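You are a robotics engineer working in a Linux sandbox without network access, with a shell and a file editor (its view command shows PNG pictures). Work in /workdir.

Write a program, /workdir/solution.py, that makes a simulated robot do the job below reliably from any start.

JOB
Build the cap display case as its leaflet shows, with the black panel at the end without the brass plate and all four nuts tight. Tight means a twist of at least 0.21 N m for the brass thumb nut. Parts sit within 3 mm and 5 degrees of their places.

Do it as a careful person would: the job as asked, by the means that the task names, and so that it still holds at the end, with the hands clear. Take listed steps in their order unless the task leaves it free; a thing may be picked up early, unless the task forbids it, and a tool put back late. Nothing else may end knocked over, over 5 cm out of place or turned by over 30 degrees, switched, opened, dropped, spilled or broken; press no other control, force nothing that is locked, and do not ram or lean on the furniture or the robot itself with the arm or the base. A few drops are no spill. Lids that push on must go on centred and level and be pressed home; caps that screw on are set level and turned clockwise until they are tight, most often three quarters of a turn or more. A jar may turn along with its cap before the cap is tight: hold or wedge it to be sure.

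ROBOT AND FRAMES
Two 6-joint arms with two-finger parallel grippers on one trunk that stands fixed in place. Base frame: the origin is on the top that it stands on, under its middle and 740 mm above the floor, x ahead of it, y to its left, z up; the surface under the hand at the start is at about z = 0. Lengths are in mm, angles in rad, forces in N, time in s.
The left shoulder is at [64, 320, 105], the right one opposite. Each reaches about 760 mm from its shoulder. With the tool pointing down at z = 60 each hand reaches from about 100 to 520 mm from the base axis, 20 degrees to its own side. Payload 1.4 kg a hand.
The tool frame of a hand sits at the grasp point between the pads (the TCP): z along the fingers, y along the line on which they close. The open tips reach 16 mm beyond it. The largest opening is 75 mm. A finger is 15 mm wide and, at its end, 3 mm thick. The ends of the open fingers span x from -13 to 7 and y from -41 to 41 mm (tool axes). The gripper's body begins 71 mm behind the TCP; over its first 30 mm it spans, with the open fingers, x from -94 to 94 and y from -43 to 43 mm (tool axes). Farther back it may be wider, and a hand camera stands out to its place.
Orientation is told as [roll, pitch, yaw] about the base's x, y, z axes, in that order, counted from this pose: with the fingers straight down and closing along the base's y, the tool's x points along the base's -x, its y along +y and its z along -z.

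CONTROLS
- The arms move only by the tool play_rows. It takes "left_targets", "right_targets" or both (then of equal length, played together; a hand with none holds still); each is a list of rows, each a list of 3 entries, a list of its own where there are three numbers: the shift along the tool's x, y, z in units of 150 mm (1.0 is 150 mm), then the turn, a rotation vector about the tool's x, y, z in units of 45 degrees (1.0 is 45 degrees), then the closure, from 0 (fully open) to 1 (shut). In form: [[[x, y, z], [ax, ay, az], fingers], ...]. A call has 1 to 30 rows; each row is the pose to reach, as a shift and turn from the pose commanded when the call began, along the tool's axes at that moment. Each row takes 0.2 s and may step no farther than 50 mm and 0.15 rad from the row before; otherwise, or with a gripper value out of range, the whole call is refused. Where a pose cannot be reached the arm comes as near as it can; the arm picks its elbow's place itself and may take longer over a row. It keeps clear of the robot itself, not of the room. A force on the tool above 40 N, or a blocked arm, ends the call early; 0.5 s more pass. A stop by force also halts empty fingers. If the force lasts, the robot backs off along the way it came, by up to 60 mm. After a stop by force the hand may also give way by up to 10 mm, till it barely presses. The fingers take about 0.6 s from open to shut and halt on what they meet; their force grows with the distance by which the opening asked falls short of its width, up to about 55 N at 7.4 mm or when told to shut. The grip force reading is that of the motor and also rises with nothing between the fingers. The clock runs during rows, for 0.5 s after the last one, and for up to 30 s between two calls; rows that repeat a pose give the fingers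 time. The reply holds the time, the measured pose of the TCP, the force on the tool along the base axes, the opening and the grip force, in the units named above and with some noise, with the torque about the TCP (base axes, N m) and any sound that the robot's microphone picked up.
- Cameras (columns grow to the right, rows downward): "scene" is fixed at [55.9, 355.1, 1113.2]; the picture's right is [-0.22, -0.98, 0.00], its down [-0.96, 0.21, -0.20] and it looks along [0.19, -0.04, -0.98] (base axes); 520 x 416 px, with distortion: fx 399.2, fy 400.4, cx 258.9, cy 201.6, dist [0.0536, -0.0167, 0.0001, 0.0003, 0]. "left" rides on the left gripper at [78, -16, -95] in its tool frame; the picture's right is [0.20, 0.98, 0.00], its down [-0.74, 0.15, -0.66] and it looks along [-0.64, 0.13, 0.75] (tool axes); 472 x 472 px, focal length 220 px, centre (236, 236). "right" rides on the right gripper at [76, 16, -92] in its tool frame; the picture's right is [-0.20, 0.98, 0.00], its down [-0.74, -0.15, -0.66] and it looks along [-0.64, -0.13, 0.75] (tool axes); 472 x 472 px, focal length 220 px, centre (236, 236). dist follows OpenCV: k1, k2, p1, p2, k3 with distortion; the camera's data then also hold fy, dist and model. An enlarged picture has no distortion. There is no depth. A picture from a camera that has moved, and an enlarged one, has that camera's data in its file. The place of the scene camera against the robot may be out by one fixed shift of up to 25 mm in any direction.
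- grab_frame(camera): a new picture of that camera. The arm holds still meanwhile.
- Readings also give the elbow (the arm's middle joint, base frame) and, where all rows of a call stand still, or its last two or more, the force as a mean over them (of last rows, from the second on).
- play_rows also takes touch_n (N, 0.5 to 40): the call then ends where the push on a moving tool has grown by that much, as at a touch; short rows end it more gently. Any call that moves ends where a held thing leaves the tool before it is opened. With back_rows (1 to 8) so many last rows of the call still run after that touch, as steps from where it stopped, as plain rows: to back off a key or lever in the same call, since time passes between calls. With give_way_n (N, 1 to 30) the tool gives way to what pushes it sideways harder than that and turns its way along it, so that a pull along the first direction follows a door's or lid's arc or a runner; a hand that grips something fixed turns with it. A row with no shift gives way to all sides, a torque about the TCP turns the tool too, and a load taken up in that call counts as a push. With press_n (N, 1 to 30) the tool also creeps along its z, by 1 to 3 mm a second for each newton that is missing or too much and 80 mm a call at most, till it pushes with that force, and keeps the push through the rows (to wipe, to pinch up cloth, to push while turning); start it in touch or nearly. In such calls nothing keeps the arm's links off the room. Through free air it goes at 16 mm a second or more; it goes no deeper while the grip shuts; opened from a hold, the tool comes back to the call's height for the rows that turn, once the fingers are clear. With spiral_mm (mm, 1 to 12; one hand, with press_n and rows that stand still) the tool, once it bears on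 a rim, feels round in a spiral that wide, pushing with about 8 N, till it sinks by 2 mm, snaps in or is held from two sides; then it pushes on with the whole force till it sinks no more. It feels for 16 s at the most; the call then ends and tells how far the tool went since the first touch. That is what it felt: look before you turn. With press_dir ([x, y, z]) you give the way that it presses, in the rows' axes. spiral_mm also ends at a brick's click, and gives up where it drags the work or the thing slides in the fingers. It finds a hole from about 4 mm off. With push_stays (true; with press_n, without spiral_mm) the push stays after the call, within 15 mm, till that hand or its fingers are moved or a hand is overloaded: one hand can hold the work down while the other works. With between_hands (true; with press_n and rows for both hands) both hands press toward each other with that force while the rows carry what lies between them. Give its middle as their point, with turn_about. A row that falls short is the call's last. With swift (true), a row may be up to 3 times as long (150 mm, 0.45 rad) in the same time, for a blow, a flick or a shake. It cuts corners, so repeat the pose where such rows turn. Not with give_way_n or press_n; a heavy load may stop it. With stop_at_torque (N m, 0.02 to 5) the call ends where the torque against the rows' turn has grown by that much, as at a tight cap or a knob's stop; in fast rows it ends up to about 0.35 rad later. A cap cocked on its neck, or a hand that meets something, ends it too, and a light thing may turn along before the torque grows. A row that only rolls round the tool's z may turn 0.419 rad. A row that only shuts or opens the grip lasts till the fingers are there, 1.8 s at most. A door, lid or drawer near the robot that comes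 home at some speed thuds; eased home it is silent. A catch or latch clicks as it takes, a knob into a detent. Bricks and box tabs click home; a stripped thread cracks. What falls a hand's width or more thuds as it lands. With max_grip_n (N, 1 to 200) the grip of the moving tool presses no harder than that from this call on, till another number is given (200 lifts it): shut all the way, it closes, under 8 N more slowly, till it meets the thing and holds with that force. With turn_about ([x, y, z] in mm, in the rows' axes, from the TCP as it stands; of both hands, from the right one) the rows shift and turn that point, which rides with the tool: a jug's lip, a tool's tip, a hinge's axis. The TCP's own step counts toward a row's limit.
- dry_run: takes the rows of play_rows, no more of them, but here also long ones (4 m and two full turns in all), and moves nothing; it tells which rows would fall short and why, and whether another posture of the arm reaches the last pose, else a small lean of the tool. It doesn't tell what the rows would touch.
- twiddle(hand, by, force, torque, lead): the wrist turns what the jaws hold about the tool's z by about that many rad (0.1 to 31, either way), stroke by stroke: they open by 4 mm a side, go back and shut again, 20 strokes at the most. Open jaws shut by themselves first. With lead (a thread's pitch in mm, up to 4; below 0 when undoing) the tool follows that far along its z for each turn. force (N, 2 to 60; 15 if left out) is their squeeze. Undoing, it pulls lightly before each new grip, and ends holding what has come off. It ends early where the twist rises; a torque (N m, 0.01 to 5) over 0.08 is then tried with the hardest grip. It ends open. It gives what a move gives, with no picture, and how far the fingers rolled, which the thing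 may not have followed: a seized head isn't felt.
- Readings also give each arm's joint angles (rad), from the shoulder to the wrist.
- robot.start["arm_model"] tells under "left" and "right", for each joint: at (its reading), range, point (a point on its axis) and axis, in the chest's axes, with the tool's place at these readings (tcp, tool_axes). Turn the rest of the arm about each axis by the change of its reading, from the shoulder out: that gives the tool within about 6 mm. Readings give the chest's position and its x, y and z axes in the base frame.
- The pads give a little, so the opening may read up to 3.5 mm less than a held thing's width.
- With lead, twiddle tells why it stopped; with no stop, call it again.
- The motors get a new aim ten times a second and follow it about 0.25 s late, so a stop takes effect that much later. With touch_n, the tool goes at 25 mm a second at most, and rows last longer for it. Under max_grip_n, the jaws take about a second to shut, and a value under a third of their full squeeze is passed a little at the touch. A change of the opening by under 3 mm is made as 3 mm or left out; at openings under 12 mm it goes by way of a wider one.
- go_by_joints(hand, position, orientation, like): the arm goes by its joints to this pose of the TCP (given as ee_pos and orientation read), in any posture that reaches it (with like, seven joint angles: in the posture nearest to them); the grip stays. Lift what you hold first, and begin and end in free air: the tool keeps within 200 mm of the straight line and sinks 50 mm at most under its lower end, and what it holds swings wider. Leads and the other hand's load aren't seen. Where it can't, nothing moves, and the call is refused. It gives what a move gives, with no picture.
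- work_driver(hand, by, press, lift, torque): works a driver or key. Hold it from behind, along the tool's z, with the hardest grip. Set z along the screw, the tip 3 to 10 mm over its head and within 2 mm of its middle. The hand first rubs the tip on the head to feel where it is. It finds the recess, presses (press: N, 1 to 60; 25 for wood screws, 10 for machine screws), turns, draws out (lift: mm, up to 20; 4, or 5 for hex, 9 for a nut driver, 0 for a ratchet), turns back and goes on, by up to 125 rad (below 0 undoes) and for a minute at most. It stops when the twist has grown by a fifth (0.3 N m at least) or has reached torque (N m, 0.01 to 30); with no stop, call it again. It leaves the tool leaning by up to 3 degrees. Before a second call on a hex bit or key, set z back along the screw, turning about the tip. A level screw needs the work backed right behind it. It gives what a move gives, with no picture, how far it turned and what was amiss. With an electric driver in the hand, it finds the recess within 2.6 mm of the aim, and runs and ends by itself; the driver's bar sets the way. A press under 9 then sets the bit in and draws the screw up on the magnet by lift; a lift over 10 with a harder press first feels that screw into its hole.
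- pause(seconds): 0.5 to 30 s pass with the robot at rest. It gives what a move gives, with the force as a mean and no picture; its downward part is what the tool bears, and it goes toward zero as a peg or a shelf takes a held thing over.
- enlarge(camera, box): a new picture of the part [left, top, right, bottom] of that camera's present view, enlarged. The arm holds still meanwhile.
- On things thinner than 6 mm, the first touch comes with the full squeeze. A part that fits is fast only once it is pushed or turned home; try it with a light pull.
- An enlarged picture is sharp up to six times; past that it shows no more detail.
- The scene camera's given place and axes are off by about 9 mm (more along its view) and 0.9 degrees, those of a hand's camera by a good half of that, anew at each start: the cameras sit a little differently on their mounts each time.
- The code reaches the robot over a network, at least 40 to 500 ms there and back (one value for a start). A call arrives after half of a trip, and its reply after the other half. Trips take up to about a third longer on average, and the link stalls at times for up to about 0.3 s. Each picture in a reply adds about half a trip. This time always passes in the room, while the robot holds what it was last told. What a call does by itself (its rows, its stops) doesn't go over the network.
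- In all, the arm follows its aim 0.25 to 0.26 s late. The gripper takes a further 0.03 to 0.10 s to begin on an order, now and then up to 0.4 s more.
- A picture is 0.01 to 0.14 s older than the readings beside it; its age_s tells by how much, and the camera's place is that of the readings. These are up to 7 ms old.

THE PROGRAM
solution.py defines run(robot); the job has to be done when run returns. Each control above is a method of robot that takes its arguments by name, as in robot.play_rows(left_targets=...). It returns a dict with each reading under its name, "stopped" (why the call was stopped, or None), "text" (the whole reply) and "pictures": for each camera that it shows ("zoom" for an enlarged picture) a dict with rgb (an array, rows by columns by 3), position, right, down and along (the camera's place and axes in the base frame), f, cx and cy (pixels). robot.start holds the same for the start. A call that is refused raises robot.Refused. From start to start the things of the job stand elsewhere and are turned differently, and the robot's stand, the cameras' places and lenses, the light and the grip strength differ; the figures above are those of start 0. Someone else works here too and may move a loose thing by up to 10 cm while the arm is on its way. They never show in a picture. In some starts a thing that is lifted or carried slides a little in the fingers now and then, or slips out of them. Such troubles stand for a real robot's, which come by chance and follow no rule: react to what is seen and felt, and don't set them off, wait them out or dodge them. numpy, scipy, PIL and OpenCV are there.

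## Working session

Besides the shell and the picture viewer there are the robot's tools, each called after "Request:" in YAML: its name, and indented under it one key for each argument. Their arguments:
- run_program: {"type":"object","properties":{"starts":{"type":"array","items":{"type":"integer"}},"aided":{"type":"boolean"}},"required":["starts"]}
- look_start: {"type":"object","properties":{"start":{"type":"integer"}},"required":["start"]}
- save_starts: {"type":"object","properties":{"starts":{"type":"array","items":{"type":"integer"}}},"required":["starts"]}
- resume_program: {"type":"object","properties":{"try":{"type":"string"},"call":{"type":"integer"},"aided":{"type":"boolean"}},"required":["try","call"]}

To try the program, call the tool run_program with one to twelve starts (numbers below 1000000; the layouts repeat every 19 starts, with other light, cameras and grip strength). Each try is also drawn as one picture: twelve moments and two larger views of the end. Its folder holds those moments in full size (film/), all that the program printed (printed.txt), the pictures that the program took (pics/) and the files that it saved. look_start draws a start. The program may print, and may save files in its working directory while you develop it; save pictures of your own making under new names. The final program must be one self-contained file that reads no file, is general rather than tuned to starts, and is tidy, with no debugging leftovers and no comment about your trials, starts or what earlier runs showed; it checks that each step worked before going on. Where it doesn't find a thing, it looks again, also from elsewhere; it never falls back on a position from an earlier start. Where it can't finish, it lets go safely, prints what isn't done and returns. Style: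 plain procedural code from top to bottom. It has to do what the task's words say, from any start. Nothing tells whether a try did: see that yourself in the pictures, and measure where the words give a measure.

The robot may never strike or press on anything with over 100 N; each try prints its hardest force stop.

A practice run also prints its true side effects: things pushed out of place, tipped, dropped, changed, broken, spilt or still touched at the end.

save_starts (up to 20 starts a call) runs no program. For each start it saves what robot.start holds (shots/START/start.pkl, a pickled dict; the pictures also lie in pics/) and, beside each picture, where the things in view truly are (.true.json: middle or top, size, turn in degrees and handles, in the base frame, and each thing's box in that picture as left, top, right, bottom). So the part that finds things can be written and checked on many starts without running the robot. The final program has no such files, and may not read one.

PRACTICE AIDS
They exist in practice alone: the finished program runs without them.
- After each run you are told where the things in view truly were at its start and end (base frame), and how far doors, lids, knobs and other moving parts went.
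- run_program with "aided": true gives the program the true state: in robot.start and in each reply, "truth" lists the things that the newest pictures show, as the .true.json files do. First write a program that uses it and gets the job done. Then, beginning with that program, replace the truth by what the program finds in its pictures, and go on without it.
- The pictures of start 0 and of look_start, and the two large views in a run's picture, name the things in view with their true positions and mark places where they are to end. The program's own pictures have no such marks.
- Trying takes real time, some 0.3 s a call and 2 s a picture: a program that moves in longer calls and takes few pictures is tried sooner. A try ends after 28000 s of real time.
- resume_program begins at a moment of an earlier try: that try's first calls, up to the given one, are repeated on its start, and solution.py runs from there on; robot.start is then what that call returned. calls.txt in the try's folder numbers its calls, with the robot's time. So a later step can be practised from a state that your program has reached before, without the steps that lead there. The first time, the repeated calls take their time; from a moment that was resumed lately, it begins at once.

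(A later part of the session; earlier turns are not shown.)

```bash
cd /workdir; cat src/p1*.py src/p2*.py
```

```text
"""Builds the cap display case.  Lengths are in mm, angles in rad, poses are 4 x 4 matrices."""
import itertools

import cv2
import numpy as np
from scipy import ndimage
from scipy.optimize import least_squares
from scipy.spatial.transform import Rotation


class Trouble(Exception):
    """A step did not work."""


# ---------------------------------------------------------------- poses

DEG = np.pi / 180


def rot(vector):
    return cv2.Rodrigues(np.array(vector, float))[0]


def rotvec(R):
    return Rotation.from_matrix(R).as_rotvec()


def rx(angle):
    return rot([angle, 0, 0])


def ry(angle):
    return rot([0, angle, 0])


def rz(angle):
    return rot([0, 0, angle])


def pose(R=np.eye(3), place=(0, 0, 0)):
    T = np.eye(4)
    T[:3, :3], T[:3, 3] = R, place
    return T


def shift(x, y, z):
    return pose(place=(x, y, z))


def up(height):
    return shift(0, 0, height)


def flat(x, y, yaw=0.0, z=0.0):
    return pose(rz(yaw), (x, y, z))


def nudge(six):
    return pose(rot(six[:3]), six[3:6])


def six_of(T):
    return np.r_[rotvec(T[:3, :3]), T[:3, 3]]


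def inv(T):
    return pose(T[:3, :3].T, -T[:3, :3].T @ T[:3, 3])


def apply(T, points):
    return np.asarray(points, float) @ T[:3, :3].T + T[:3, 3]


def between(A, B, part):
    turn = rot(part * rotvec(A[:3, :3].T @ B[:3, :3]))
    return pose(A[:3, :3] @ turn, A[:3, 3] + part * (B[:3, 3] - A[:3, 3]))


def yaw_of(T):
    return np.arctan2(T[1, 0] - T[0, 1], T[0, 0] + T[1, 1])


def wrap(angle, period=2 * np.pi):
    return (angle + period / 2) % period - period / 2


def norm(vectors):
    return np.linalg.norm(vectors, axis=-1)


def corners(xs, ys, zs):
    return np.array(list(itertools.product(xs, ys, zs)), float)


# ---------------------------------------------------------------- the arms' geometry

DOWN = np.diag([-1.0, 1.0, -1.0])
SIDE = {'left': 1.0, 'right': -1.0}
LOW = np.array([-2.58, -1.535, 0.55, -1.535, -1.535, -2.059])
HIGH = np.array([2.58, 2.059, 3.054, 1.535, 1.535, 2.059])
UPPER, FORE, FORE_BEND = 264.0, np.hypot(245.0, 60.0), np.arctan2(60.0, 245.0)
WRIST_TO_TCP = pose(DOWN, (-44, 0, -166.3))
PADS = np.array([-3.0, 0.0, 8.0])


def shoulder(hand):
    return np.array([60.0, 300.0 * SIDE[hand], 105.0])


def forward(hand, q):
    """The tool's pose at the joint angles: base yaw, shoulder, elbow, wrist pitch, wrist yaw, roll."""
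    T = pose(rz(q[0]), shoulder(hand)) @ pose(ry(q[1]), (20, 0, 0))
    T = T @ pose(ry(q[2] - np.pi / 2), (0, 0, UPPER)) @ pose(ry(q[3] - np.pi / 2), (245, 0, 60))
    return T @ pose(rx(q[4]) @ rz(q[5]), (0, 0, -74)) @ WRIST_TO_TCP


def inverse(hand, T):
    """The joint angles for a pose of the tool; not numbers where the arm is too short."""
    wrist = apply(T, WRIST_TO_TCP[:3, 3]) - shoulder(hand)
    yaw = np.arctan2(wrist[1], wrist[0])
    R = rz(-yaw) @ T[:3, :3] @ DOWN
    pitch, swing, roll = np.arctan2(R[0, 2], R[2, 2]), -np.arcsin(R[1, 2]), np.arctan2(R[1, 0], R[1, 1])
    out, up = np.hypot(*wrist[:2]) - 20 + 74 * np.sin(pitch), wrist[2] + 74 * np.cos(pitch)
    span = np.hypot(out, up)
    if not UPPER - FORE < span < UPPER + FORE:
        return np.full(6, np.nan)
    lean = np.arctan2(out, up) - np.arccos((UPPER ** 2 + span ** 2 - FORE ** 2) / (2 * UPPER * span))
    elbow = np.pi - np.arccos((UPPER ** 2 + FORE ** 2 - span ** 2) / (2 * UPPER * FORE)) + FORE_BEND
    return np.array([yaw, lean, elbow, pitch - lean - elbow + np.pi, swing, roll])


def pointing(place, tilt, heading, roll=0.0):
    """A pose of the tool whose fingers lean from straight down by tilt toward heading."""
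    return pose(rz(heading) @ ry(-tilt) @ rz(roll) @ DOWN, place)


def hand_parts(hand, width):
    """Two fingers and their carriage as corner points in the tool's frame."""
    parts = []
    for side in (-1, 1):
        inner = side * width / 2
        parts.append(np.vstack([corners((-13, 7), (inner, inner + side * 3.5), (16,)),
                                corners((-90, 8), (inner, inner + side * 12), (-55,)),
                                corners((-62, 6), (inner + side * 23,), (-44, -55))]))
    return parts + [corners((-95, 8), (-50, 50), (-55, -110))]


def camera_box(hand):
    return corners((72, 98), (-6 * SIDE[hand], -29 * SIDE[hand]), (-89, -116))


def self_clearance(hand, q):
    """How far the hand's camera and fingers stay from the arm's own column and upper arm, and the mast."""
    points = apply(forward(hand, q), np.vstack([camera_box(hand), corners((-13, 7), (-40, 40), (16,))]))
    root = shoulder(hand) + rz(q[0]) @ [20, 0, 0]
    way = rz(q[0]) @ ry(q[1]) @ [0, 0, 1]
    along = np.clip((points - root) @ way, 0, UPPER)
    column = np.hypot(norm(points[:, :2] - shoulder(hand)[:2]), np.maximum(points[:, 2] - 105, 0))
    return min(norm(points - root - along[:, None] * way).min(), column.min(), norm(points[:, :2]).min() - 15)


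# ---------------------------------------------------------------- moving

FRICTION = np.array([6.0, 8.0, 7.5, 6.0, 5.5, 5.5]) / 1000
STIFFNESS = np.array([80.0, 80.0, 80.0, 10.0, 10.0, 10.0]) * 1000
BACKLASH = 0.0023
ABOVE_ALL = 178.0


def read_pose(reply, hand):
    R = Rotation.from_euler('xyz', reply[hand + '_orientation']).as_matrix() @ DOWN
    return pose(R, reply[hand + '_ee_pos'])


def camera_pose(picture):
    axes = np.array([picture['right'], picture['down'], picture['along']]).T
    return pose(Rotation.from_matrix(axes).as_matrix(), picture['position'])


def new_arm(robot, hand):
    """An arm's state.  'fault' holds the errors of its stand (6), joints (6) and camera mount (6)."""
    tool = read_pose(robot.start, hand)
    q = inverse(hand, tool)
    return dict(robot=robot, hand=hand, lens=inv(tool) @ camera_pose(robot.start['pictures'][hand]),
                fault=np.zeros(18), sent=tool, q=q, aim=q, motor=q[0], way=np.zeros(6), bias=np.zeros(6),
                grip=0.0, width=robot.start[hand + '_gripper_width'], thing=None, dice=np.random.default_rng(1))


def sag(q):
    """How far the gears yield to the arm's weight, by their spring and their backlash."""
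    fore, pitch = q[1] + q[2] - np.pi / 2, q[1] + q[2] + q[3] - np.pi
    wrist, swing = -1.8 * np.sin(pitch), -0.66 * np.sin(q[4]) * np.cos(pitch)
    elbow = wrist + 5.4 * np.cos(fore) + 1.5 * np.sin(fore)
    lean = elbow + 8.9 * np.sin(q[1])
    return np.array([0, 0.62 * lean + 4.6 * (np.tanh((lean + 0.5) / 0.4) - 1), 1.1 * elbow, 3.6 * wrist,
                     8.4 * swing + 1.55 * np.tanh(swing / 0.03), 0]) / 1000


def tool_at(arm, q, fault=None):
    """Where the tool truly is at these joint readings."""
    fault = arm['fault'] if fault is None else fault
    return nudge(fault[:6]) @ forward(arm['hand'], q + fault[6:12] + sag(q))


def lens_at(arm, q, fault=None):
    fault = arm['fault'] if fault is None else fault
    return tool_at(arm, q, fault) @ arm['lens'] @ nudge(fault[12:])


def joints_for(arm, T):
    q = inverse(arm['hand'], inv(nudge(arm['fault'][:6])) @ T) - arm['fault'][6:12]
    return q - sag(q - sag(q - sag(q)))


def tool_now(arm):
    return tool_at(arm, arm['q'])


def tool_aim(arm):
    return tool_at(arm, arm['aim'])


def leeway(arm, T):
    """The least angle left to any joint's end at this pose; negative where it can't be taken."""
    q = joints_for(arm, T)
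    if np.isnan(q[0]):
        return -1.0
    return min((q - LOW).min(), (HIGH - q).min(), (self_clearance(arm['hand'], q) - 44) / 150)


def hand_points(arm):
    """The corners of the hand and of what it holds, in the tool's frame."""
    load = [apply(arm['held'], arm['thing']['kind']['box'])] if arm['thing'] else []
    return np.vstack(hand_parts(arm['hand'], arm['width']) + [camera_box(arm['hand'])] + load)


def take_reading(arm, tool):
    """Keeps the joint angles; the base joint's link follows its motor with backlash."""
    q = inverse(arm['hand'], tool)
    arm['motor'] = q[0]
    q[0] = np.clip(arm['q'][0], q[0] - BACKLASH, q[0] + BACKLASH)
    arm['q'] = q


def take_reply(arm, reply):
    hand = arm['hand']
    take_reading(arm, read_pose(reply, hand))
    arm['width'] = reply[hand + '_gripper_width']
    arm['force'], arm['torque'] = np.array(reply[hand + '_ft_force']), np.array(reply[hand + '_wrist_torque'])


def restart_command(arm):
    """Sets the commanded pose anew to where the arm is, so that later rows count from a known pose."""
    hand = arm['hand']
    T = forward(hand, np.clip(arm['q'], LOW, HIGH))
    angles = Rotation.from_matrix(T[:3, :3] @ DOWN).as_euler('xyz')
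    try:
        take_reply(arm, arm['robot'].go_by_joints(hand=hand, position=T[:3, 3].tolist(), orientation=angles.tolist()))
    except arm['robot'].Refused:
        pass
    arm['sent'], arm['aim'], arm['way'], arm['bias'] = T, arm['q'], np.zeros(6), np.zeros(6)


def give(arm, q, point, force):
    """How far the soft joints have to be led for this point of the tool to push with force."""
    here = apply(forward(arm['hand'], q), point)
    slopes = [(apply(forward(arm['hand'], q + 1e-4 * change), point) - here) / 1e-4 for change in np.eye(6)]
    return np.array(slopes) @ force / STIFFNESS


def play(arm, path, push=0.0, **options):
    """Plays joint angles, a row each, leading every joint by its friction and by push."""
    hand, poses, sent = arm['hand'], [], arm['sent']
    for q in path:
        if np.isnan(q[0]):
            raise Trouble('a pose is out of reach')
        arm['way'] = np.clip(arm['way'] + (q - arm['aim']) / 0.003, -1, 1)
        arm['aim'] = q
        lead = arm['bias'] + arm['way'] * FRICTION + push
        goal = forward(hand, np.clip(q + lead, LOW - 0.02, HIGH + 0.02))
        step = six_of(inv(sent) @ goal)
        count = int(max(norm(step[:3]) / 0.145, norm(step[3:]) / 48)) + 1
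        poses += [between(sent, goal, (k + 1) / count) for k in range(count)]
        sent = goal
    for first in range(0, len(poses), 30):
        steps = [six_of(inv(arm['sent']) @ T) for T in poses[first:first + 30]]
        rows = [[(s[3:] / 150).tolist(), (s[:3] / (np.pi / 4)).tolist(), arm['grip']] for s in steps]
        reply = arm['robot'].play_rows(**{hand + '_targets': rows}, **options)
        arm['sent'] = poses[first + len(rows) - 1]
        take_reply(arm, reply)
        if reply['stopped'] or any('out of reach' in key for key in reply):
            restart_command(arm)
            if reply['stopped']:
                raise Trouble(f"the arm was {reply['stopped']}")
            return


def eased(count):
    return (1 - np.cos(np.pi * np.arange(1, count + 1) / count)) / 2


def glide(arm, goal, step=15.0, rest=0):
    """Moves the tool along a straight line."""
    start = tool_aim(arm)
    change = six_of(inv(start) @ goal)
    count = int(1.5 * max(norm(change[3:]), 300 * norm(change[:3])) / step) + 1
    path = [joints_for(arm, between(start, goal, part)) for part in eased(count)]
    play(arm, path + path[-1:] * rest)


def raised(arm, q, floor):
    """The joint angles with the shoulder leant back until the hand and its load are above floor."""
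    q, points = q.copy(), hand_points(arm)
    while apply(tool_at(arm, q), points)[:, 2].min() < floor and q[1] > LOW[1]:
        q[1] -= 0.01
    return q


def drawn_in(arm, q, reach=290.0):
    """Joint angles that hold the tool as q does, but no farther out than reach."""
    T = tool_at(arm, q)
    out = T[:2, 3] - shoulder(arm['hand'])[:2]
    for radius in np.arange(reach, norm(out), 20.0):
        nearer = shift(*(out * (radius / norm(out) - 1)), 0) @ T
        if leeway(arm, nearer) > 0.02:
            return joints_for(arm, nearer)
    return q


def travel(arm, goal, step=40.0, rest=0, floor=ABOVE_ALL):
    """Goes by the joints to the joint angles goal, over everything on the table and drawn in while it swings."""
    stops = [arm['aim'], raised(arm, arm['aim'], floor), raised(arm, goal, floor), goal]
    if abs(goal[0] - arm['aim'][0]) > 0.3:
        stops[2:2] = [drawn_in(arm, stops[1]), drawn_in(arm, stops[2])]
    path = []
    for k, (start, end) in enumerate(zip(stops, stops[1:])):
        if abs(end - start).max() > 1e-6:
            count = int(1.3 * norm((end - start) * [400, 400, 350, 300, 250, 250]) / step) + 1
            leg = [start + part * (end - start) for part in eased(count)]
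            path += [raised(arm, q, floor) for q in leg] if 0 < k < len(stops) - 2 else leg
    play(arm, path + [goal] * rest)


def straight_above(arm, T):
    """The pose over T at which the hand and its load clear everything, or as near to that as the arm gets."""
    points = hand_points(arm)
    while apply(T, points)[:, 2].min() < ABOVE_ALL and leeway(arm, up(4) @ T) > 0.01:
        T = up(4) @ T
    return T


def rise(arm):
    here = tool_aim(arm)
    above = straight_above(arm, here)
    if above is not here:
        glide(arm, above)


def go_to(arm, goal):
    """Rises, crosses over everything on the table and comes straight down to goal."""
    points = hand_points(arm)
    if norm((apply(tool_aim(arm), points) - apply(goal, points))[:, :2]).max() > 8:
        rise(arm)
        start, end = tool_aim(arm), straight_above(arm, goal)
        line = [between(start, end, part) for part in np.linspace(0, 1, 20)]
        if all(leeway(arm, T) > 0 and apply(T, points)[:, 2].min() > ABOVE_ALL - 2 for T in line):
            glide(arm, end, 25)
        else:
            travel(arm, joints_for(arm, end), 25 if arm['thing'] else 40)
    glide(arm, goal, 12, rest=1)


def trim(arm, gain=0.7):
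    """After a move: leads each joint from now on by what it has fallen short of its aim."""
    arm['bias'] = arm['bias'] + gain * (arm['aim'] - arm['q'])


def settle(arm, goal, near=1.0, points=PADS[None]):
    """Brings the tool to goal in free air, till these points of it are that near to their places sideways."""
    if abs(joints_for(arm, goal) - arm['aim']).max() > 1e-6:
        glide(arm, goal, 5, rest=1)
    for k in range(14):
        miss = apply(tool_now(arm), points) - apply(goal, points)
        if norm(miss * [1, 1, 0.35]).max() < near * (1 + k / 20):
            break
        lead = 0.8 * (arm['aim'] - arm['q'])
        way = np.clip(arm['way'] + lead / FRICTION, -1, 1) if k else arm['way']
        arm['bias'], arm['way'] = arm['bias'] + lead - (way - arm['way']) * FRICTION, way
        play(arm, [arm['aim']] * 2)
    DEV['settle'].append((near, k, norm(miss * [1, 1, 0.35]).max()))


def relax(arm):
    """Takes the lead off the joints, so that the hand neither pushes nor pulls."""
    bias = arm['bias']
    for part in (0.6, 0.3, 0) if abs(bias).max() > 0.04 else (0,):
        arm['aim'], arm['bias'], arm['way'] = arm['q'], part * bias, np.zeros(6)
        play(arm, [arm['aim']] * 2)


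def set_grip(arm, width, force=200):
    """Opens the fingers to width, or shuts them with force for a width of 0."""
    arm['grip'] = 1.0 if width == 0 else float(np.clip(1 - width / 75.5, 0, 1))
    play(arm, [arm['aim']] * 2, max_grip_n=force)
```

```bash
cd /workdir; cat src/p3*.py src/p4*.py
```

```text
# ---------------------------------------------------------------- pictures and edges

def project(picture, points):
    """Array coordinates of points that are given in the camera's frame."""
    depth = np.maximum(points[..., 2:], 1.0)
    return picture['f'] * points[..., :2] / depth + [picture['cx'] - 0.5, picture['cy'] - 0.5]


def hand_shadow(arm, picture):
    """Marks the pixels of the whole picture that the hand itself covers."""
    mask = np.zeros(picture['rgb'].shape[:2], np.uint8)
    for part in hand_parts(arm['hand'], arm['width'])[:2]:
        spots = project(picture, apply(inv(arm['lens'] @ nudge(arm['fault'][12:])), part))
        cv2.fillConvexPoly(mask, cv2.convexHull(spots.astype(np.int32)), 1)
    mask[340:, 40:-40] = 1
    return cv2.dilate(mask, np.ones((9, 9) if arm['fault'].any() else (27, 27))) > 0


def new_shot(arm, pictures):
    take_reading(arm, camera_pose(pictures[0]) @ inv(arm['lens']))
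    return dict(pictures=pictures, q=arm['q'], eye=lens_at(arm, arm['q']), hidden=hand_shadow(arm, pictures[0]))


def shoot(arm, close_ups=()):
    """Takes a picture, and an enlarged one round each set of points in close_ups."""
    robot, hand = arm['robot'], arm['hand']
    whole = robot.grab_frame(camera=hand)['pictures'][hand]
    shot = new_shot(arm, [whole])
    size = whole['rgb'].shape[0]
    for points in close_ups:
        seen = apply(inv(shot['eye']), points)
        spots = np.clip(project(whole, seen), 0, size)
        half = int(np.clip(np.ptp(spots, axis=0).max() / 2 + 12, size / 10, size / 3))
        u, v = np.clip((spots.min(0) + spots.max(0)) / 2, half, size - half).astype(int).tolist()
        if in_sight(shot, seen).any():
            box = [u - half, v - half, u + half, v + half]
            shot['pictures'].append(robot.enlarge(camera=hand, box=box)['pictures']['zoom'])
    return shot


def in_sight(shot, seen, picture=None):
    """Which points, given in the camera's frame, lie in the picture and are not behind the hand."""
    picture, last = picture or shot['pictures'][0], np.array(shot['hidden'].shape[::-1]) - 1
    spots = project(picture, seen)
    u, v = np.moveaxis(np.clip(project(shot['pictures'][0], seen), 0, last).astype(int), -1, 0)
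    return (seen[..., 2] > 20) & ((spots > 3) & (spots < last - 3)).all(-1) & ~shot['hidden'][v, u]


def chain(points, closed=True):
    points = np.array(points, float)
    return list(zip(points, np.roll(points, -1, 0)))[:None if closed else -1]


def rectangle(half_x, half_y, z, middle=(0, 0)):
    return chain([(middle[0] + x * half_x, middle[1] + y * half_y, z) for x, y in ((1, 1), (-1, 1), (-1, -1), (1, -1))])


def dots(lines, gap):
    """Points along the lines, with the lines' directions."""
    points, ways = [np.zeros((0, 3))], [np.zeros((0, 3))]
    for start, end in lines:
        count = int(np.clip(norm(end - start) / gap, 2, 40))
        points.append(start + np.linspace(0.5, count - 0.5, count)[:, None] / count * (end - start))
        ways.append(np.tile(end - start, (count, 1)))
    return np.vstack(points), np.vstack(ways)


def shape(lines=(), gap=3.0, turned=(), solids=()):
    """A thing's edges: straight lines; bodies turned about z, as (x, y, outline of radius and height,
    whether its creases show); and boxes (lowest and highest corner) that hide what is behind them."""
    return dict(straight=dots(lines, gap), turned=list(turned), solids=np.array(solids, float).reshape(-1, 2, 3))


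def turned_edges(x, y, outline, creases, eye):
    """The rims and the silhouette of a turned body, seen from eye."""
    outline, eye = np.array(outline, float), eye - [x, y, 0]
    far, bearing = norm(eye[:2]), np.arctan2(eye[1], eye[0])
    radius, z = outline[:-1].T
    rise, spread = np.diff(outline[:, 1]), np.diff(outline[:, 0])
    limit = np.clip((radius + spread * (eye[2] - z) / np.maximum(rise, 1e-6)) / far, -1, 1)
    facing = np.arccos(limit)
    lines, points, ways = [], [], []
    for k in np.flatnonzero((abs(limit) < 1) & (rise > 2)):
        for angle in (bearing - facing[k], bearing + facing[k]):
            lines.append([np.array([x + r * np.cos(angle), y + r * np.sin(angle), h]) for r, h in outline[k:k + 2]])
    for k in range(1, len(facing)):
        r, h = outline[k]
        angles = np.linspace(-np.pi, np.pi, int(np.clip(4 * r, 16, 120)), endpoint=False) + 0.01
        below, above = abs(angles) < facing[k - 1], abs(angles) < facing[k]
        angles = bearing + angles[(below | above) if creases else (below ^ above)]
        points.append(np.c_[x + r * np.cos(angles), y + r * np.sin(angles), np.full(len(angles), h)])
        ways.append(np.c_[-np.sin(angles), np.cos(angles), 0 * angles])
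    sides = dots(lines, min(radius.max() / 3, 3.0))
    return np.vstack(points + [sides[0]]), np.vstack(ways + [sides[1]])


def visible_edges(model, eye):
    parts = [model['straight']] + [turned_edges(*body, eye) for body in model['turned']]
    points, ways = (np.vstack(part) for part in zip(*parts))
    rays = (eye - points)[:, None, None]
    cuts = (model['solids'] + [[0.3], [-0.3]] - points[:, None, None]) / np.where(abs(rays) < 1e-9, 1e-9, rays)
    enter, leave = cuts.min(2).max(2), cuts.max(2).min(2)
    free = ~((enter < leave) & (leave > 0) & (enter < 1)).any(1)
    return points[free], ways[free]


def find_edges(picture, seen, ways, reach):
    """Looks across each expected edge, reach pixels far.  Gives the planes through the camera in which
    the edges were found, scaled to pixels, and how clearly each was found (0 to 1)."""
    spots = project(picture, seen)
    along = ways[:, :2] - seen[:, :2] / seen[:, 2:] * ways[:, 2:]
    along /= norm(along)[:, None] + 1e-9
    across = np.c_[-along[:, 1], along[:, 0]]
    steps = np.arange(-np.ceil(reach.max()) - 2, np.ceil(reach.max()) + 2.1, 0.5)
    image, profile = picture['rgb'].astype(np.float32), 0
    for k in (-1.5, -0.5, 0.5, 1.5):
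        grid = (spots[:, None] + steps[:, None] * across[:, None] + k * along[:, None]).astype(np.float32)
        profile = profile + cv2.remap(image, grid, None, cv2.INTER_LINEAR, borderMode=cv2.BORDER_REPLICATE)
    profile /= profile.mean((1, 2), keepdims=True) / 2 + 2 * image.mean() + 20
    slope = ndimage.gaussian_filter1d(profile, 1.4, axis=1, order=1, mode='nearest')
    contrast = norm(slope @ np.array([[2 / 3, 6, 0], [2 / 3, -6, 4], [2 / 3, 0, -4]], np.float32))
    inner = contrast[:, 1:-1]
    peaks = (inner >= contrast[:, :-2]) & (inner > contrast[:, 2:]) & (abs(steps[1:-1]) < reach[:, None] + 0.5)
    score = peaks * np.minimum(inner, 0.15) * np.exp(-0.7 * (steps[1:-1] / reach[:, None]) ** 2)
    best, each = score.argmax(1) + 1, np.arange(len(seen))
    before, top, after = (contrast[each, best + k] for k in (-1, 0, 1))
    offset = steps[best] + np.clip(0.25 * (before - after) / np.minimum(before - 2 * top + after, -1e-9), -0.25, 0.25)
    found = seen[:, :2] / seen[:, 2:] * picture['f'] + offset[:, None] * across
    planes = np.c_[across * picture['f'], -(across * found).sum(1)]
    return planes, np.clip((top - 0.02) / 0.04, 0, 1) * (score.max(1) > 0)


def match_edges(shots, model, T, reach):
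    """For each edge point of the model at T: the point, its plane in the world, mm per pixel, clearness."""
    rows = [np.zeros((0, 9))]
    for shot in shots:
        to_camera = inv(shot['eye']) @ T
        points, ways = visible_edges(model, inv(to_camera)[:3, 3])
        seen = apply(to_camera, points)
        for picture in shot['pictures']:
            grain = np.maximum(seen[:, 2], 1) / picture['f']
            use = in_sight(shot, seen, picture) & (reach / grain < 45)
            if use.any():
                planes, clear = find_edges(picture, seen[use], ways[use] @ to_camera[:3, :3].T,
                                           np.maximum(reach / grain[use], 2.0))
                normals = planes @ shot['eye'][:3, :3].T / picture['f']
                rows.append(np.c_[points[use], normals, normals @ shot['eye'][:3, 3], grain[use], clear])
    return np.vstack(rows)


def fit(shots, model, guess, doubt, reaches, start=None):
    """Fits a thing's pose to its edges.  doubt is how far the guess may be out (turns and shifts in the
    thing's frame).  Gives the pose, the share of edge points that agree and the information matrix."""
    T, prior = guess if start is None else start, np.diag(1 / np.square(doubt))
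    for reach in reaches:
        rows = match_edges(shots, model, T, reach)
        points, normals, (level, grain, clear) = rows[:, :3], rows[:, 3:6], rows[:, 6:].T
        noise = np.hypot(0.45 * grain, 0.2 if len(shots) == 1 else 0.45)
        for width in (reach / 2, reach / 4, reach / 6, reach / 6):
            miss = (apply(T, points) * normals).sum(1) - level
            local = normals @ T[:3, :3]
            slopes = np.c_[np.cross(points, local), local]
            scale = np.maximum(noise, width)
            weight = 0.15 * clear / (scale ** 2 + miss ** 2)
            information = slopes.T @ (slopes * weight[:, None])
            pull = slopes.T @ (weight * miss) + prior @ six_of(inv(guess) @ T)
            T = T @ nudge(-np.linalg.solve(information + prior, pull))
    agree = (clear * (abs(miss) < 1.6 * noise)).sum() / (len(miss) + 10)
    return T, agree, information


def best_fit(shots, kind, guess, doubt, reaches):
    """The best of the fits that start from each of the kind's changes in turn, and its agreement."""
    T, agree, _ = fit(shots, kind['shape'], guess, doubt, reaches)
    for changes in kind['changes']:
        fits = [fit(shots, kind['shape'], guess, doubt, reaches[-4:], T @ change)[:2] for change in changes]
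        T, agree = max(fits + [(T, agree)], key=lambda result: result[1])
    return T, agree


def top_view(shots, tint, places):
    """A colour measure at a grid of places, averaged over the shots, and where it is known."""
    total, weights = 0, 1e-12
    for shot in shots:
        picture, seen = shot['pictures'][0], apply(inv(shot['eye']), places)
        image = np.log(cv2.GaussianBlur(picture['rgb'].astype(np.float32), (0, 0), 0.7) + 4) @ np.float32(tint)
        weight = in_sight(shot, seen) * np.maximum(shot['eye'][2, 3] - places[..., 2], 0) / norm(seen) ** 2
        total = total + weight * cv2.remap(image, project(picture, seen).astype(np.float32), None, cv2.INTER_LINEAR)
        weights = weights + weight
    return total / weights, weights > 1e-9


def likely_places(shots, kind, area, count, yaw=0.0):
    """The level poses in the area (x from, x to, y from, y to) where the kind's pattern shows best."""
    step, half = kind['step'], int(kind['size'] / kind['step'])
    xs, ys = (np.arange(low - half * step, high + half * step + step, step) for low, high in (area[:2], area[2:]))
    view, known = top_view(shots, kind['tint'], np.dstack(np.broadcast_arrays(xs[:, None], ys, kind['height'])))
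    if not known.any():
        return []
    view = np.float32(np.clip(view - np.median(view[known]), *kind['span']) * known)
    u, v = np.mgrid[-half:half + 1, -half:half + 1] * step
    scores = []
    for turn in yaw + kind['turns']:
        kernels = kind['pattern'](u * np.cos(turn) + v * np.sin(turn), v * np.cos(turn) - u * np.sin(turn))
        scores.append(np.min([cv2.matchTemplate(view, np.float32(k), cv2.TM_CCORR) for k in kernels], 0))
    best, turns, found = np.max(scores, 0), np.argmax(scores, 0), []
    i, j = np.indices(best.shape)
    while len(found) < count and best.max() > kind['least']:
        a, b = np.unravel_index(best.argmax(), best.shape)
        found.append(flat(xs[a + half], ys[b + half], yaw + kind['turns'][turns[a, b]], kind['rests']))
        best[np.hypot(i - a, j - b) * step < kind['apart']] = -9
    return found


# ---------------------------------------------------------------- the kit

PLINTH_TOP, POST_TOP, ROD_TOP, PEG_OFFSET = 24.0, 144.0, 158.0, 35.0
POST_HEIGHT, PANEL_HEIGHT, LID_THICK, NUT_HEIGHT, THREAD_TURNS = 128.0, 119.0, 3.2, 14.0, 6.3
RODS = [(146.0, -98.0), (146.0, 98.0), (-146.0, -98.0), (-146.0, 98.0)]


def plinth_shape():
    lines = rectangle(164, 116, PLINTH_TOP) + rectangle(164, 116, 2.5)
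    for rod in RODS:
        lines += rectangle(11.5, 11.5, PLINTH_TOP, rod)
    rods = [(*rod, [(2.6, 30), (2.6, 144), (2.9, 146), (2.9, 155)], False) for rod in RODS]
    return shape(lines, 4.0, rods, [[(-164, -116, -5), (164, 116, PLINTH_TOP)]])


def post_shape():
    """The frame of a post, as of a panel, is at the middle of its top."""
    side = np.array([(11, -11, 0), (11, -2.3, 0), (6, -2.3, 0), (6, 2.3, 0), (11, 2.3, 0)])
    top = np.vstack([side @ rz(k * np.pi / 2).T for k in range(4)])
    outer, drop = top[abs(top).max(1) > 10], np.array([0, 0, POST_HEIGHT])
    lines = chain(top) + [(p, p - drop) for p in outer]
    lines += [(a - drop, b - drop) for a, b in chain(outer) if norm(a - b) > 6]
    return shape(lines, 2.0, [(0, 0, [(4.5, 0), (3.5, 0), (0, 0)], True)], [[(-11, -11, -POST_HEIGHT), (11, 11, 0)]])


def joined(base, part, places):
    """A shape with the straight edges and the boxes of another added at each of the places."""
    points = np.vstack([base['straight'][0]] + [part['straight'][0] + place for place in places])
    ways = np.vstack([base['straight'][1]] + [part['straight'][1] for _ in places])
    return dict(base, straight=(points, ways), solids=np.vstack([base['solids']] + [part['solids'] + place for place in places]))


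def frame_shape():
    """The dark border of the lid."""
    bars = [[(x - 4.7, -114, 0), (x + 4.7, 114, LID_THICK)] for x in (-157.1, 157.1)]
    bars += [[(-161.8, y - 4.7, 0), (161.8, y + 4.7, LID_THICK)] for y in (-109.3, 109.3)]
    return shape(rectangle(161.8, 114, LID_THICK) + rectangle(152.3, 104.5, LID_THICK), 4.0, solids=bars)


def panel_shape(length):
    lines = rectangle(length / 2, 1.55, 0) + rectangle(length / 2, 1.55, -PANEL_HEIGHT)
    lines += [(p, p - [0, 0, PANEL_HEIGHT]) for p in corners((-length / 2, length / 2), (-1.55, 1.55), (0,))]
    return shape(lines, 3.0, solids=[[(-length / 2, -1.55, -PANEL_HEIGHT), (length / 2, 1.55, 0)]])


def block_shape():
    dome = [(0, 0), (66.2, 0)] + [(66.2 * np.cos(a), 8 + 56.4 * np.sin(a)) for a in np.linspace(0, 1.35, 14)]
    return shape(turned=[(0, 0, dome, False), (0, 0, [(10.1, 66), (10.1, 81.6), (0, 81.6)], True)])


def lid_shape():
    lines = rectangle(161.8, 114, LID_THICK) + rectangle(161.8, 114, 0.2) + rectangle(152.3, 104.5, LID_THICK)
    knob = (0, 0, [(0, 19), (13.3, 19), (13.3, 27.5), (0, 27.5)], False)
    return shape(lines, 4.0, [knob], [[(-161.8, -114, -3), (161.8, 114, LID_THICK)]])


def nut_shape():
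    return shape(turned=[(0, 0, [(0, 3.9), (13.7, 3.9), (13.7, NUT_HEIGHT), (3.1, NUT_HEIGHT), (0, NUT_HEIGHT)], True)])


def even(zone):
    return zone / max(zone.sum(), 1)


def ring(x, y, inner, outer):
    return even((np.hypot(x, y) >= inner) & (np.hypot(x, y) < outer))


def band(x, y, half_x, half_y, inner, outer):
    beyond = np.maximum(abs(x) - half_x, abs(y) - half_y)
    return even((beyond >= inner) & (beyond < outer))


def plinth_pattern(x, y):
    return [band(x, y, 164, 116, -25, 0) - band(x, y, 164, 116, 0, 25)]


def lid_pattern(x, y):
    return [band(x, y, 162, 114, -9, 0) - (band(x, y, 162, 114, 2, 10) + band(x, y, 162, 114, -20, -11)) / 2]


def nut_pattern(x, y):
    return [ring(x, y, 0, 13) - ring(x, y, 17, 26)]


def block_pattern(x, y):
    return [ring(x, y, 0, 60) - 0.4 * ring(x, y, 70, 95)]


def post_pattern(x, y):
    top = even((np.maximum(abs(x), abs(y)) < 10.5) & (np.minimum(abs(x), abs(y)) > 3.3))
    return [top - 0.6 * ring(x, y, 0, 3.2) - 0.4 * band(x, y, 0, 0, 12, 17)]


def panel_pattern(length):
    def pattern(x, y):
        line, beside = abs(y) < 1.6, (abs(y) > 3.5) & (abs(y) < 8)

        def stripe(start, end):
            part = (x > start) & (x < end)
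            return even(line & part) - even(beside & part)
        end = length / 2
        return [stripe(0, end) / 2 + stripe(end - 25, end) / 2 - stripe(end, end + 20) * 0.7,
                stripe(-end, 0) / 2 + stripe(-end, 25 - end) / 2 - stripe(-end - 20, -end) * 0.7]
    return pattern


def grasps(spots, tilts, headings):
    """Poses of the tool in a thing's frame, with the middle of the pads at each of the spots."""
    return [pointing(spot, tilt * DEG, heading * DEG) @ shift(*-PADS) for spot in spots for tilt in tilts for heading in headings]


def nut_grasp(tilt, heading):
    return pointing((0, 0, 11 + tilt / DEG / 10), tilt, heading) @ shift(*-PADS)


def panel_kind(name, length, dark):
    half = length / 2
    leans, shifts = [pose(rx(a * DEG)) for a in (-6, -4, -2, 2, 4, 6)], [shift(x, 0, 0) for x in (-12, -8, -4, 4, 8, 12)]
    return dict(name=name, shape=panel_shape(length), box=corners((-half, 0, half), (-2, 2), (-PANEL_HEIGHT, 0)),
                tops=corners(np.linspace(-half, half, 24), (0,), (0,)), pattern=panel_pattern(length), dark=dark,
                tint=(-2, 0 if dark else 2, 0.7),
                span=(-1, 1.5), height=127.0, rests=127.0, size=half + 22, step=1.5, turns=np.arange(-20, 20.1, 1) * DEG,
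                least=0.05, apart=25, sure=0.55, lean=(0.06, 0.003), changes=[leans, shifts] * 2, width=3.1, opening=24, fold=2, weight=length / 230,
                grasps=grasps([(x, 0, -16) for x in (-40, -20, 0, 20, 40)], range(24, 57, 4), (0, 180)))


PLINTH = dict(name='plinth', shape=plinth_shape(), box=corners((-164, 0, 164), (-116, 116), (PLINTH_TOP, 90)),
              tops=np.array([(*rod, ROD_TOP) for rod in RODS]), pattern=plinth_pattern, tint=(1, -1.55, 0.55),
              span=(-0.15, 0.2), height=15.0, rests=0.0, size=230, step=4, turns=np.arange(-36, 37, 2) * DEG,
              least=0.03, apart=50, sure=0.5, lean=(0.002, 0.002), changes=[])
POSTED = dict(PLINTH, name='plinth with posts', shape=joined(PLINTH['shape'], post_shape(), [(*rod, POST_TOP) for rod in RODS]),
              changes=[[shift(*step) for step in corners((-2.5, 0, 2.5), (-2.5, 0, 2.5), (0,))]])
COVERED = dict(POSTED, name='case', shape=joined(POSTED['shape'], frame_shape(), [(0, 0, POST_TOP)]))
LID = dict(name='lid', shape=lid_shape(), box=corners((-162, 0, 162), (-114, 114), (0, 20)),
           tops=corners((-9, 9), (-9, 9), (27.5,)), pattern=lid_pattern, tint=(-0.6, -0.4, 0),
           span=(-0.3, 1), height=3.0, rests=0.0, size=215, step=3, turns=np.arange(-40, 41, 1.5) * DEG,
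           least=0.1, apart=30, sure=0.55, lean=(0.002, 0.002), changes=[], width=26.6, opening=50, fold=2, weight=5.0,
           grasps=grasps([(0, 0, 23)], range(0, 46, 5), range(0, 360, 15)))
NUT = dict(name='nut', shape=nut_shape(), box=corners((-14, 14), (-14, 14), (0, NUT_HEIGHT)),
           tops=corners((-9, 9), (-9, 9), (NUT_HEIGHT,)), pattern=nut_pattern, tint=(0, 1, -1),
           span=(-0.1, 0.8), height=9.0, rests=0.0, size=28, step=2, turns=np.zeros(1),
           least=0.15, apart=24, sure=0.5, lean=(0.002, 0.002), changes=[], width=27.2, opening=42, fold=24, weight=0.6,
           grasps=[nut_grasp(tilt * DEG, heading * DEG) for tilt in range(0, 41, 5) for heading in range(0, 360, 15)])
BLOCK = dict(name='cap block', shape=block_shape(), box=corners((-66, 66), (-66, 66), (0, 82)),
             tops=np.vstack([corners((-7, 7), (-7, 7), (82,)), corners((-35, 35), (-35, 35), (46,))]),
             pattern=block_pattern, tint=(1, -0.2, -0.8),
             span=(-0.3, 0.8), height=28.0, rests=0.0, size=98, step=4, turns=np.zeros(1),
             least=0.02, apart=40, sure=0.35, lean=(0.002, 0.002), changes=[], width=20.2, opening=44, fold=24, weight=1.5,
             grasps=grasps([(0, 0, 78)], range(10, 61, 5), range(0, 360, 15)))
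POST = dict(name='post', shape=post_shape(), box=corners((-11, 11), (-11, 11), (-POST_HEIGHT, 0)),
            tops=corners((-11, 0, 11), (-11, 0, 11), (0,)), pattern=post_pattern, tint=(0, 0, 1),
            span=(-1.5, 1), height=140.0, rests=140.0, size=25, step=1.25, turns=np.arange(-45, 45, 7.5) * DEG,
            least=0.15, apart=25, sure=0.48, lean=(0.01, 0.01), changes=[], width=22.0, opening=42, fold=4, weight=0.8,
            grasps=grasps([(0, 0, -20)], range(24, 57, 3), range(0, 360, 90)))
SHORT = panel_kind('short panel', 182.0, False)
BLACK = panel_kind('black panel', 182.0, True)
LONG = panel_kind('long panel', 278.0, False)
```

```bash
cd /workdir; cat src/dev.py src/p5.py src/p6.py src/p7.py
```

```text
import pickle, os, time
np.set_printoptions(precision=2, suppress=True, linewidth=200)
DEV = dict(calls=0, truth={}, t0=time.time(), settle=[], n=0)
def log(*a):
    with open('out.txt', 'a') as f: print('[%d]' % DEV['calls'], *a, file=f)
class Proxy:
    def __init__(s, r):
        s.r = r; s.start = r.start; s.Refused = r.Refused; s.note(r.start)
        DEV['true0'] = DEV['truth'].get('case plinth', [None])[0]
    def note(s, r):
        new = {}
        for t in r.get('truth') or []: new.setdefault(t['name'], []).append(t)
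        DEV['truth'].update(new)
    def __getattr__(s, n):
        f = getattr(s.r, n)
        def g(**k):
            DEV['calls'] += 1
            r = f(**k)
            DEV['last'] = r; s.note(r)
            if r.get('stopped'): log('STOPPED', n, r['stopped'])
            for key in r:
                if 'out of reach' in key or 'sound' in key or 'heard' in key: log('NOTE', key, r[key])
            return r
        return g
NAMES = {'plinth': 'case plinth', 'plinth with posts': 'case plinth', 'case': 'case plinth', 'lid': 'case lid', 'nut': 'brass thumb nut', 'cap block': 'cap block', 'post': 'slotted post', 'short panel': 'short panel', 'black panel': 'back panel', 'long panel': 'long panel'}
def true_of(kind, T):
    p = DEV.get('true0')
    if not p or 'frame' not in DEV or NAMES[kind['name']] not in DEV['truth']: return ''
    M = DEV['frame'] @ inv(flat(*p['centre'][:2], np.radians(p['yaw'] + 90)))
    c = apply(T, kind['box'].mean(0))
    t = min(DEV['truth'][NAMES[kind['name']]], key=lambda t: norm(apply(M, t['centre']) - c))
    return 'err%s' % (apply(M, t['centre']) - c)[:2].round(0)
def pack(shots):
    return [dict(s, hidden=np.packbits(s['hidden']), pictures=[dict(p, rgb=cv2.imencode('.jpg', p['rgb'], [1, 95])[1]) for p in s['pictures']]) for s in shots]
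def keep(tag, shots, **more):
    pickle.dump(dict(shots=pack(shots), **more), open('k%04d_%s.pkl' % (DEV['calls'], tag), 'wb'))
def check(tag, kind, T, agree, shots, guess):
    d = six_of(inv(guess) @ T)
    log(tag, kind['name'], T[:3, 3].round(1), 'd', (d[:3] / DEG).round(1), d[3:].round(1), 'yaw %.1f' % (yaw_of(T) / DEG), 'lean', (T[:2, 2] / DEG).round(1), 'agree %.2f' % agree, true_of(kind, T))
    keep(tag + '_' + kind['name'].split()[0], shots, T=T, guess=guess, kind=kind['name'])
def kinds(): return {k['name']: k for k in (COVERED, POSTED, PLINTH, LID, NUT, BLOCK, POST, SHORT, BLACK, LONG)}
def checkpoint(job, k):
    import io
    class P(pickle.Pickler):
        def persistent_id(s, o):
            if isinstance(o, Proxy): return 'robot'
            if isinstance(o, dict) and 'pattern' in o: return o['name']
    with open('state%d.pkl' % k, 'wb') as f: P(f).dump((job, k, {x: DEV.get(x) for x in ('calls', 'frame', 'true0')}))
    log('CHECKPOINT', k, 'real %.0f s' % (time.time() - DEV['t0']))
def restore(job, robot):
    if not RESUME: return 0
    class U(pickle.Unpickler):
        def persistent_load(s, i): return robot if i == 'robot' else kinds()[i]
    old, k, dev = U(open(RESUME, 'rb')).load()
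    job.update(old); DEV.update(dev)
    job.setdefault('plate', -1); job['case']['built'] = True
    for h in 'left', 'right': job[h].setdefault('thing', None)
    if k >= 15: job['case']['kind'] = COVERED
    return k
def finish():
    pickle.dump((DEV['settle'], DEV.get('stiff')), open('settle.pkl', 'wb'))
    print('calls', DEV['calls'], 'real %.0f' % (time.time() - DEV['t0']))


# ---------------------------------------------------------------- calibrating

def plinth_outline(shot, guess):
    """A picture that shows nothing but the plinth's red-brown, and the edges that bound it."""
    picture, eye = shot['pictures'][0], inv(guess)[:3, 3]
    redness = np.log(cv2.GaussianBlur(picture['rgb'].astype(np.float32), (0, 0), 1.6) + 4) @ np.float32(PLINTH['tint'])
    level = np.percentile(redness[~shot['hidden']], 93)
    grey = 20 + 2500 * np.clip(redness - level + 0.11, 0, 0.04)
    lines = [(a, b) if np.cross(b - a, eye - a)[2] > 0 else (a * [1, 1, 0.1], b * [1, 1, 0.1])
             for a, b in rectangle(164, 116, PLINTH_TOP)]
    return [dict(picture, rgb=np.dstack([grey] * 3))], shape(lines, 5.0)


def sighting(shot, guess, reach):
    """The plinth's pose in the camera's frame from one shot: its inverse, the matrix that weighs a miss
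    against it, and the share of edge points that agree."""
    pictures, model = plinth_outline(shot, guess) if reach > 8 else (shot['pictures'], PLINTH['shape'])
    view = dict(shot, eye=np.eye(4), pictures=pictures)
    T, agree, information = fit([view], model, guess, [0.1] * 3 + [30] * 3, (reach, reach * 0.6))
    lever = np.block([[np.eye(3), np.zeros((3, 3))], [np.cross(np.eye(3), inv(T)[:3, 3]), np.eye(3)]])
    wobble = lever @ np.diag([1e-6] * 3 + [0.16] * 3) @ lever.T * (reach / 2) ** 2
    return inv(T), np.linalg.inv(np.linalg.cholesky(np.linalg.inv(information + 1e-6 * np.eye(6)) + wobble)), agree


def calibrate(arm, shots, case):
    """Finds the errors of the arm's stand, joints and camera mount from pictures of the plinth.
    Gives the plinth's pose as this arm sees it, or None where the pictures don't agree with each other."""
    values = np.zeros(21)
    doubt = np.r_[0.02, 0.02, 1e-5, 1e-3, 1e-3, 8, 1e-5, [0.04] * 5, [0.01] * 3, 5, 5, 9, 100, 100, 0.2]

    def plinth_seen(x, shot):
        return inv(lens_at(arm, shot['q'], x[:18])) @ case @ flat(*x[18:])

    def misses(x):
        return np.concatenate([root @ six_of(back @ plinth_seen(x, shot)) for shot, (back, root, _) in zip(shots, sightings)])

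    for reach in (45, 30, 20, 14, 9, 7, 5, 3.5, 2, 2):
        sightings = [sighting(shot, plinth_seen(values, shot), reach) for shot in shots]
        miss = misses(values)
        slopes = np.array([misses(values + 1e-3 * change) - miss for change in np.diag(doubt)]).T / 1e-3
        weight, step = np.ones(len(miss)), None
        for _ in range(8):
            step = -np.linalg.solve(slopes.T * weight @ slopes + np.eye(21), slopes.T @ (weight * miss) + values / doubt)
            weight = 1 / (1 + ((miss + slopes @ step) / 2) ** 2)
        values = values + step * doubt
    DEV['cal'] = (np.median([s[2] for s in sightings]), np.median(abs(misses(values))))
    if np.median([agree for _, _, agree in sightings]) < 0.66 or np.median(abs(misses(values))) > 1.0:
        return None
    arm['fault'] = values[:18]
    return case @ flat(*values[18:])


# ---------------------------------------------------------------- finding things

PARKED = {'left': 1.2, 'right': -0.55}


def lookouts(arm):
    """Postures high over the table from which the hand's camera can look."""
    postures, points, side = [], hand_points(arm), SIDE[arm['hand']]
    while len(postures) < 2500:
        reach, bearing, z, tilt, heading, roll = arm['dice'].uniform([130, -1.3, 190, 0.1, -1.0, -1.7], [420, 1.9, 340, 0.87, 1.0, 1.7])
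        place = shoulder(arm['hand']) * [1, 1, 0] + rz(side * bearing) @ [reach, 0, z]
        T = pointing(place, tilt, side * bearing + heading, roll)
        hand = apply(T, points)
        inside = hand[:, 2].min() > ABOVE_ALL + 12 and hand[:, 0].max() < 470 and hand[:, 1].min() > -480
        if inside and norm(hand[:, :2]).min() > 110 and leeway(arm, T) > 0.11:
            postures.append(joints_for(arm, T))
    return np.array(postures), np.array([inv(lens_at(arm, q)) for q in postures])


def viewpoints(arm, points, count, among):
    """Postures that differ much from each other and together show the points, in a short order."""
    postures, eyes = arm['lookouts']
    seen = np.einsum('nij,pj->npi', eyes[:, :3, :3], points) + eyes[:, None, :3, 3]
    u, v = np.moveaxis(seen[..., :2] / np.maximum(seen[..., 2:], 1), -1, 0)
    worth = ((abs(u) < 0.97) & (v > -0.97) & (v < -0.08)) / (norm(seen) + 100)
    novelty, luck, chosen = np.ones(len(postures)) * among, arm['dice'].uniform(0.85, 1, len(postures)), []
    for _ in range(count):
        k = (worth.sum(1) * novelty * luck).argmax()
        worth = worth * np.where(worth[k] > 0, 0.6, 1)
        novelty = np.minimum(novelty, norm((postures - postures[k]) * [1.5, 2, 2, 2, 1, 0.6]) / 2)
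        chosen.append(postures[k])
    order = [arm['aim']]
    while chosen:
        order.append(chosen.pop(norm(np.array(chosen) - order[-1]).argmin()))
    return order[1:]


def look_round(arm, points, count, close_ups=(), among=True):
    rise(arm)
    shots = []
    for q in viewpoints(arm, points, count, among):
        travel(arm, q, rest=2)
        shots.append(shoot(arm, close_ups))
    return shots


def portions(kind, T):
    """The parts of a thing that get an enlarged picture each."""
    box = apply(T, kind['box'])
    return [box[:8], box[4:]] if len(box) > 8 else [box]


def park(arm, bearing=None):
    """Puts the hand out of the way, high up and to its own side."""
    bearing = PARKED[arm['hand']] if bearing is None else bearing
    rise(arm)
    travel(arm, joints_for(arm, pointing(shoulder(arm['hand']) + rz(bearing) @ [230, 0, 165], 0.55, bearing)))


def overview(job, kind, area):
    """Enlarged pictures from the scene camera that together show the area."""
    robot, shots, reach = job['left']['robot'], [], kind['size']
    whole = robot.start['pictures']['scene']
    xs, ys = (np.linspace(low - reach, high + reach, int((high - low + 2 * reach) / (220 * kind['step'])) + 2)
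              for low, high in (area[:2], area[2:]))
    for x, y in itertools.product(zip(xs, xs[1:]), zip(ys, ys[1:])):
        spots = project(whole, apply(inv(job['scene camera']), corners(x, y, (kind['height'],))))
        box = np.clip([spots.min(0) - 3, spots.max(0) + 3], 0, whole['rgb'].shape[1::-1]).astype(int)
        if (box[1] - box[0]).min() > 20:
            picture = robot.enlarge(camera='scene', box=box.ravel().tolist())['pictures']['zoom']
            shots.append(dict(pictures=[picture], eye=job['scene camera'], hidden=np.zeros(picture['rgb'].shape[:2], bool)))
    return shots


def candidates(job, arm, kind, area, count, yaw=0.0):
    """Places where a thing of this kind may be: first from above, then by the hand's camera from ever more sides."""
    park(job['right'])
    park(job['left'], -0.7 if area[2] + area[3] > 700 else None)
    shots = overview(job, kind, area)
    keep('over_' + kind['name'].split()[0], shots)
    if arm is job['right']:
        park(job['left'])
    yield from likely_places(shots, kind, area, count, yaw) if shots else []
    spots = corners(np.linspace(*area[:2], 8), np.linspace(*area[2:], 8), (kind['height'],))
    for views in (8, 14):
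        log('HAND SEARCH', kind['name'], views)
        yield from likely_places(look_round(arm, spots, views), kind, area, count, yaw)


def brightness(shots, points):
    """The median of the green light at the points, relative to each picture as a whole."""
    values = []
    for shot in shots:
        seen, level = apply(inv(shot['eye']), points), np.median(shot['pictures'][0]['rgb'][..., 1])
        for picture in shot['pictures'][1:]:
            u, v = np.round(project(picture, seen[in_sight(shot, seen, picture)])).astype(int).T
            values += list(picture['rgb'][v, u, 1] / level)
    return np.median(values) if values else np.nan


def locate(arm, kind, guess, height_doubt=0.5):
    """Looks closely at a thing that should be near guess.  Gives its pose, or None."""
    shots = look_round(arm, apply(guess, np.vstack([kind['box'], kind['tops']])), 3, portions(kind, guess))
    reaches = (12, 8, 5, 3, 2, 1.5) if kind['step'] > 2 else (6, 4, 3, 2, 1.5)
    T, agree = best_fit(shots, kind, guess, [*kind['lean'], 0.1, 8, 8, height_doubt], reaches)
    check('locate', kind, T, agree, shots, guess)
    if 'dark' in kind: log('bright %.2f' % brightness(shots, apply(T, kind['tops'])))
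    if 'dark' in kind and kind['dark'] != (brightness(shots, apply(T, kind['tops'])) < 0.68):
        return None
    return T if agree > kind['sure'] else None


def search(job, arm, kind, area, count=1, yaw=0.0, allowed=lambda T: True, found=()):
    """Finds the poses of things of a kind in the area until, with those found before, there are so many."""
    found = list(found)

    def new(T):
        return T is not None and allowed(T) and all(norm((T - other)[:2, 3]) > kind['apart'] for other in found)
    for guess in candidates(job, arm, kind, area, count + 4, yaw) if len(found) < count else ():
        if new(guess):
            T = locate(arm, kind, guess)
            found += [T] * new(T)
            if len(found) == count:
                break
    if len(found) < count:
        raise Trouble(f"the {kind['name']} is not to be seen")
    return found


def near(T, distance):
    return T[0, 3] - distance, T[0, 3] + distance, T[1, 3] - distance, T[1, 3] + distance


# ---------------------------------------------------------------- choosing a grasp

def room(arm, T, tops):
    """How far the hand's camera and carriage stay from things that stand as high as tops."""
    side = SIDE[arm['hand']]
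    balls = np.vstack([[(85, -17.5 * side, -103), (55, -8 * side, -120)], corners((-75, -10), (-32, 0, 32), (-75,))])
    gaps = apply(T, balls)[:, None] - tops
    gaps[..., 2] = np.maximum(gaps[..., 2], 0)
    return norm(gaps).min() - 20


def ease(arm, T, tops, drop):
    """How easily the hand stays at T and rises straight from there; negative where it can't."""
    return min(min(leeway(arm, up(part * drop) @ T) for part in (0, 0.5, 1)), (room(arm, T, tops) - 4) / 80, 0.3)


def pivoted(T, angle):
    """The tool turned about the line on which its pads close, toward upright."""
    return T @ shift(*PADS) @ pose(ry(angle)) @ shift(*-PADS)


def ease_of_putting(arm, kind, T, tops, drop):
    """The ease of coming down to T, and the angle by which the hand has to pivot on a post meanwhile."""
    best = ease(arm, T, tops, drop), 0.0
    if kind is POST and best[0] < 0.05:
        for angle in (16 * DEG, 24 * DEG, 32 * DEG):
            both = min(ease(arm, up(drop / 2) @ T, tops, drop / 2), ease(arm, pivoted(T, angle), tops, drop / 2))
            best = max(best, (both - 0.01, angle))
    return best


def choose_grasp(arm, kind, place, seat, tops, lift, drop):
    """The best way to take a thing from place and put it at seat: its ease, the grasp, and the seat turned
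    by the thing's symmetry.  The hand rises straight by lift at the one and comes down by drop at the other."""
    best = -9, None, None
    for grasp in kind['grasps']:
        price = 0.06 * np.arccos(-grasp[2, 2]) + norm(apply(grasp, PADS)[:2]) / 2000
        taking = ease(arm, place @ grasp, tops, lift) - price
        for k in range(kind['fold'] if taking > best[0] else 0):
            turned = seat @ flat(0, 0, 2 * np.pi * k / kind['fold'])
            putting = ease_of_putting(arm, kind, turned @ grasp, tops, drop)[0] - price
            worth = min(taking, putting) + 0.02 * (max(taking, putting) - 0.3)
            if worth > best[0]:
                best = worth, grasp, turned
    return best
```

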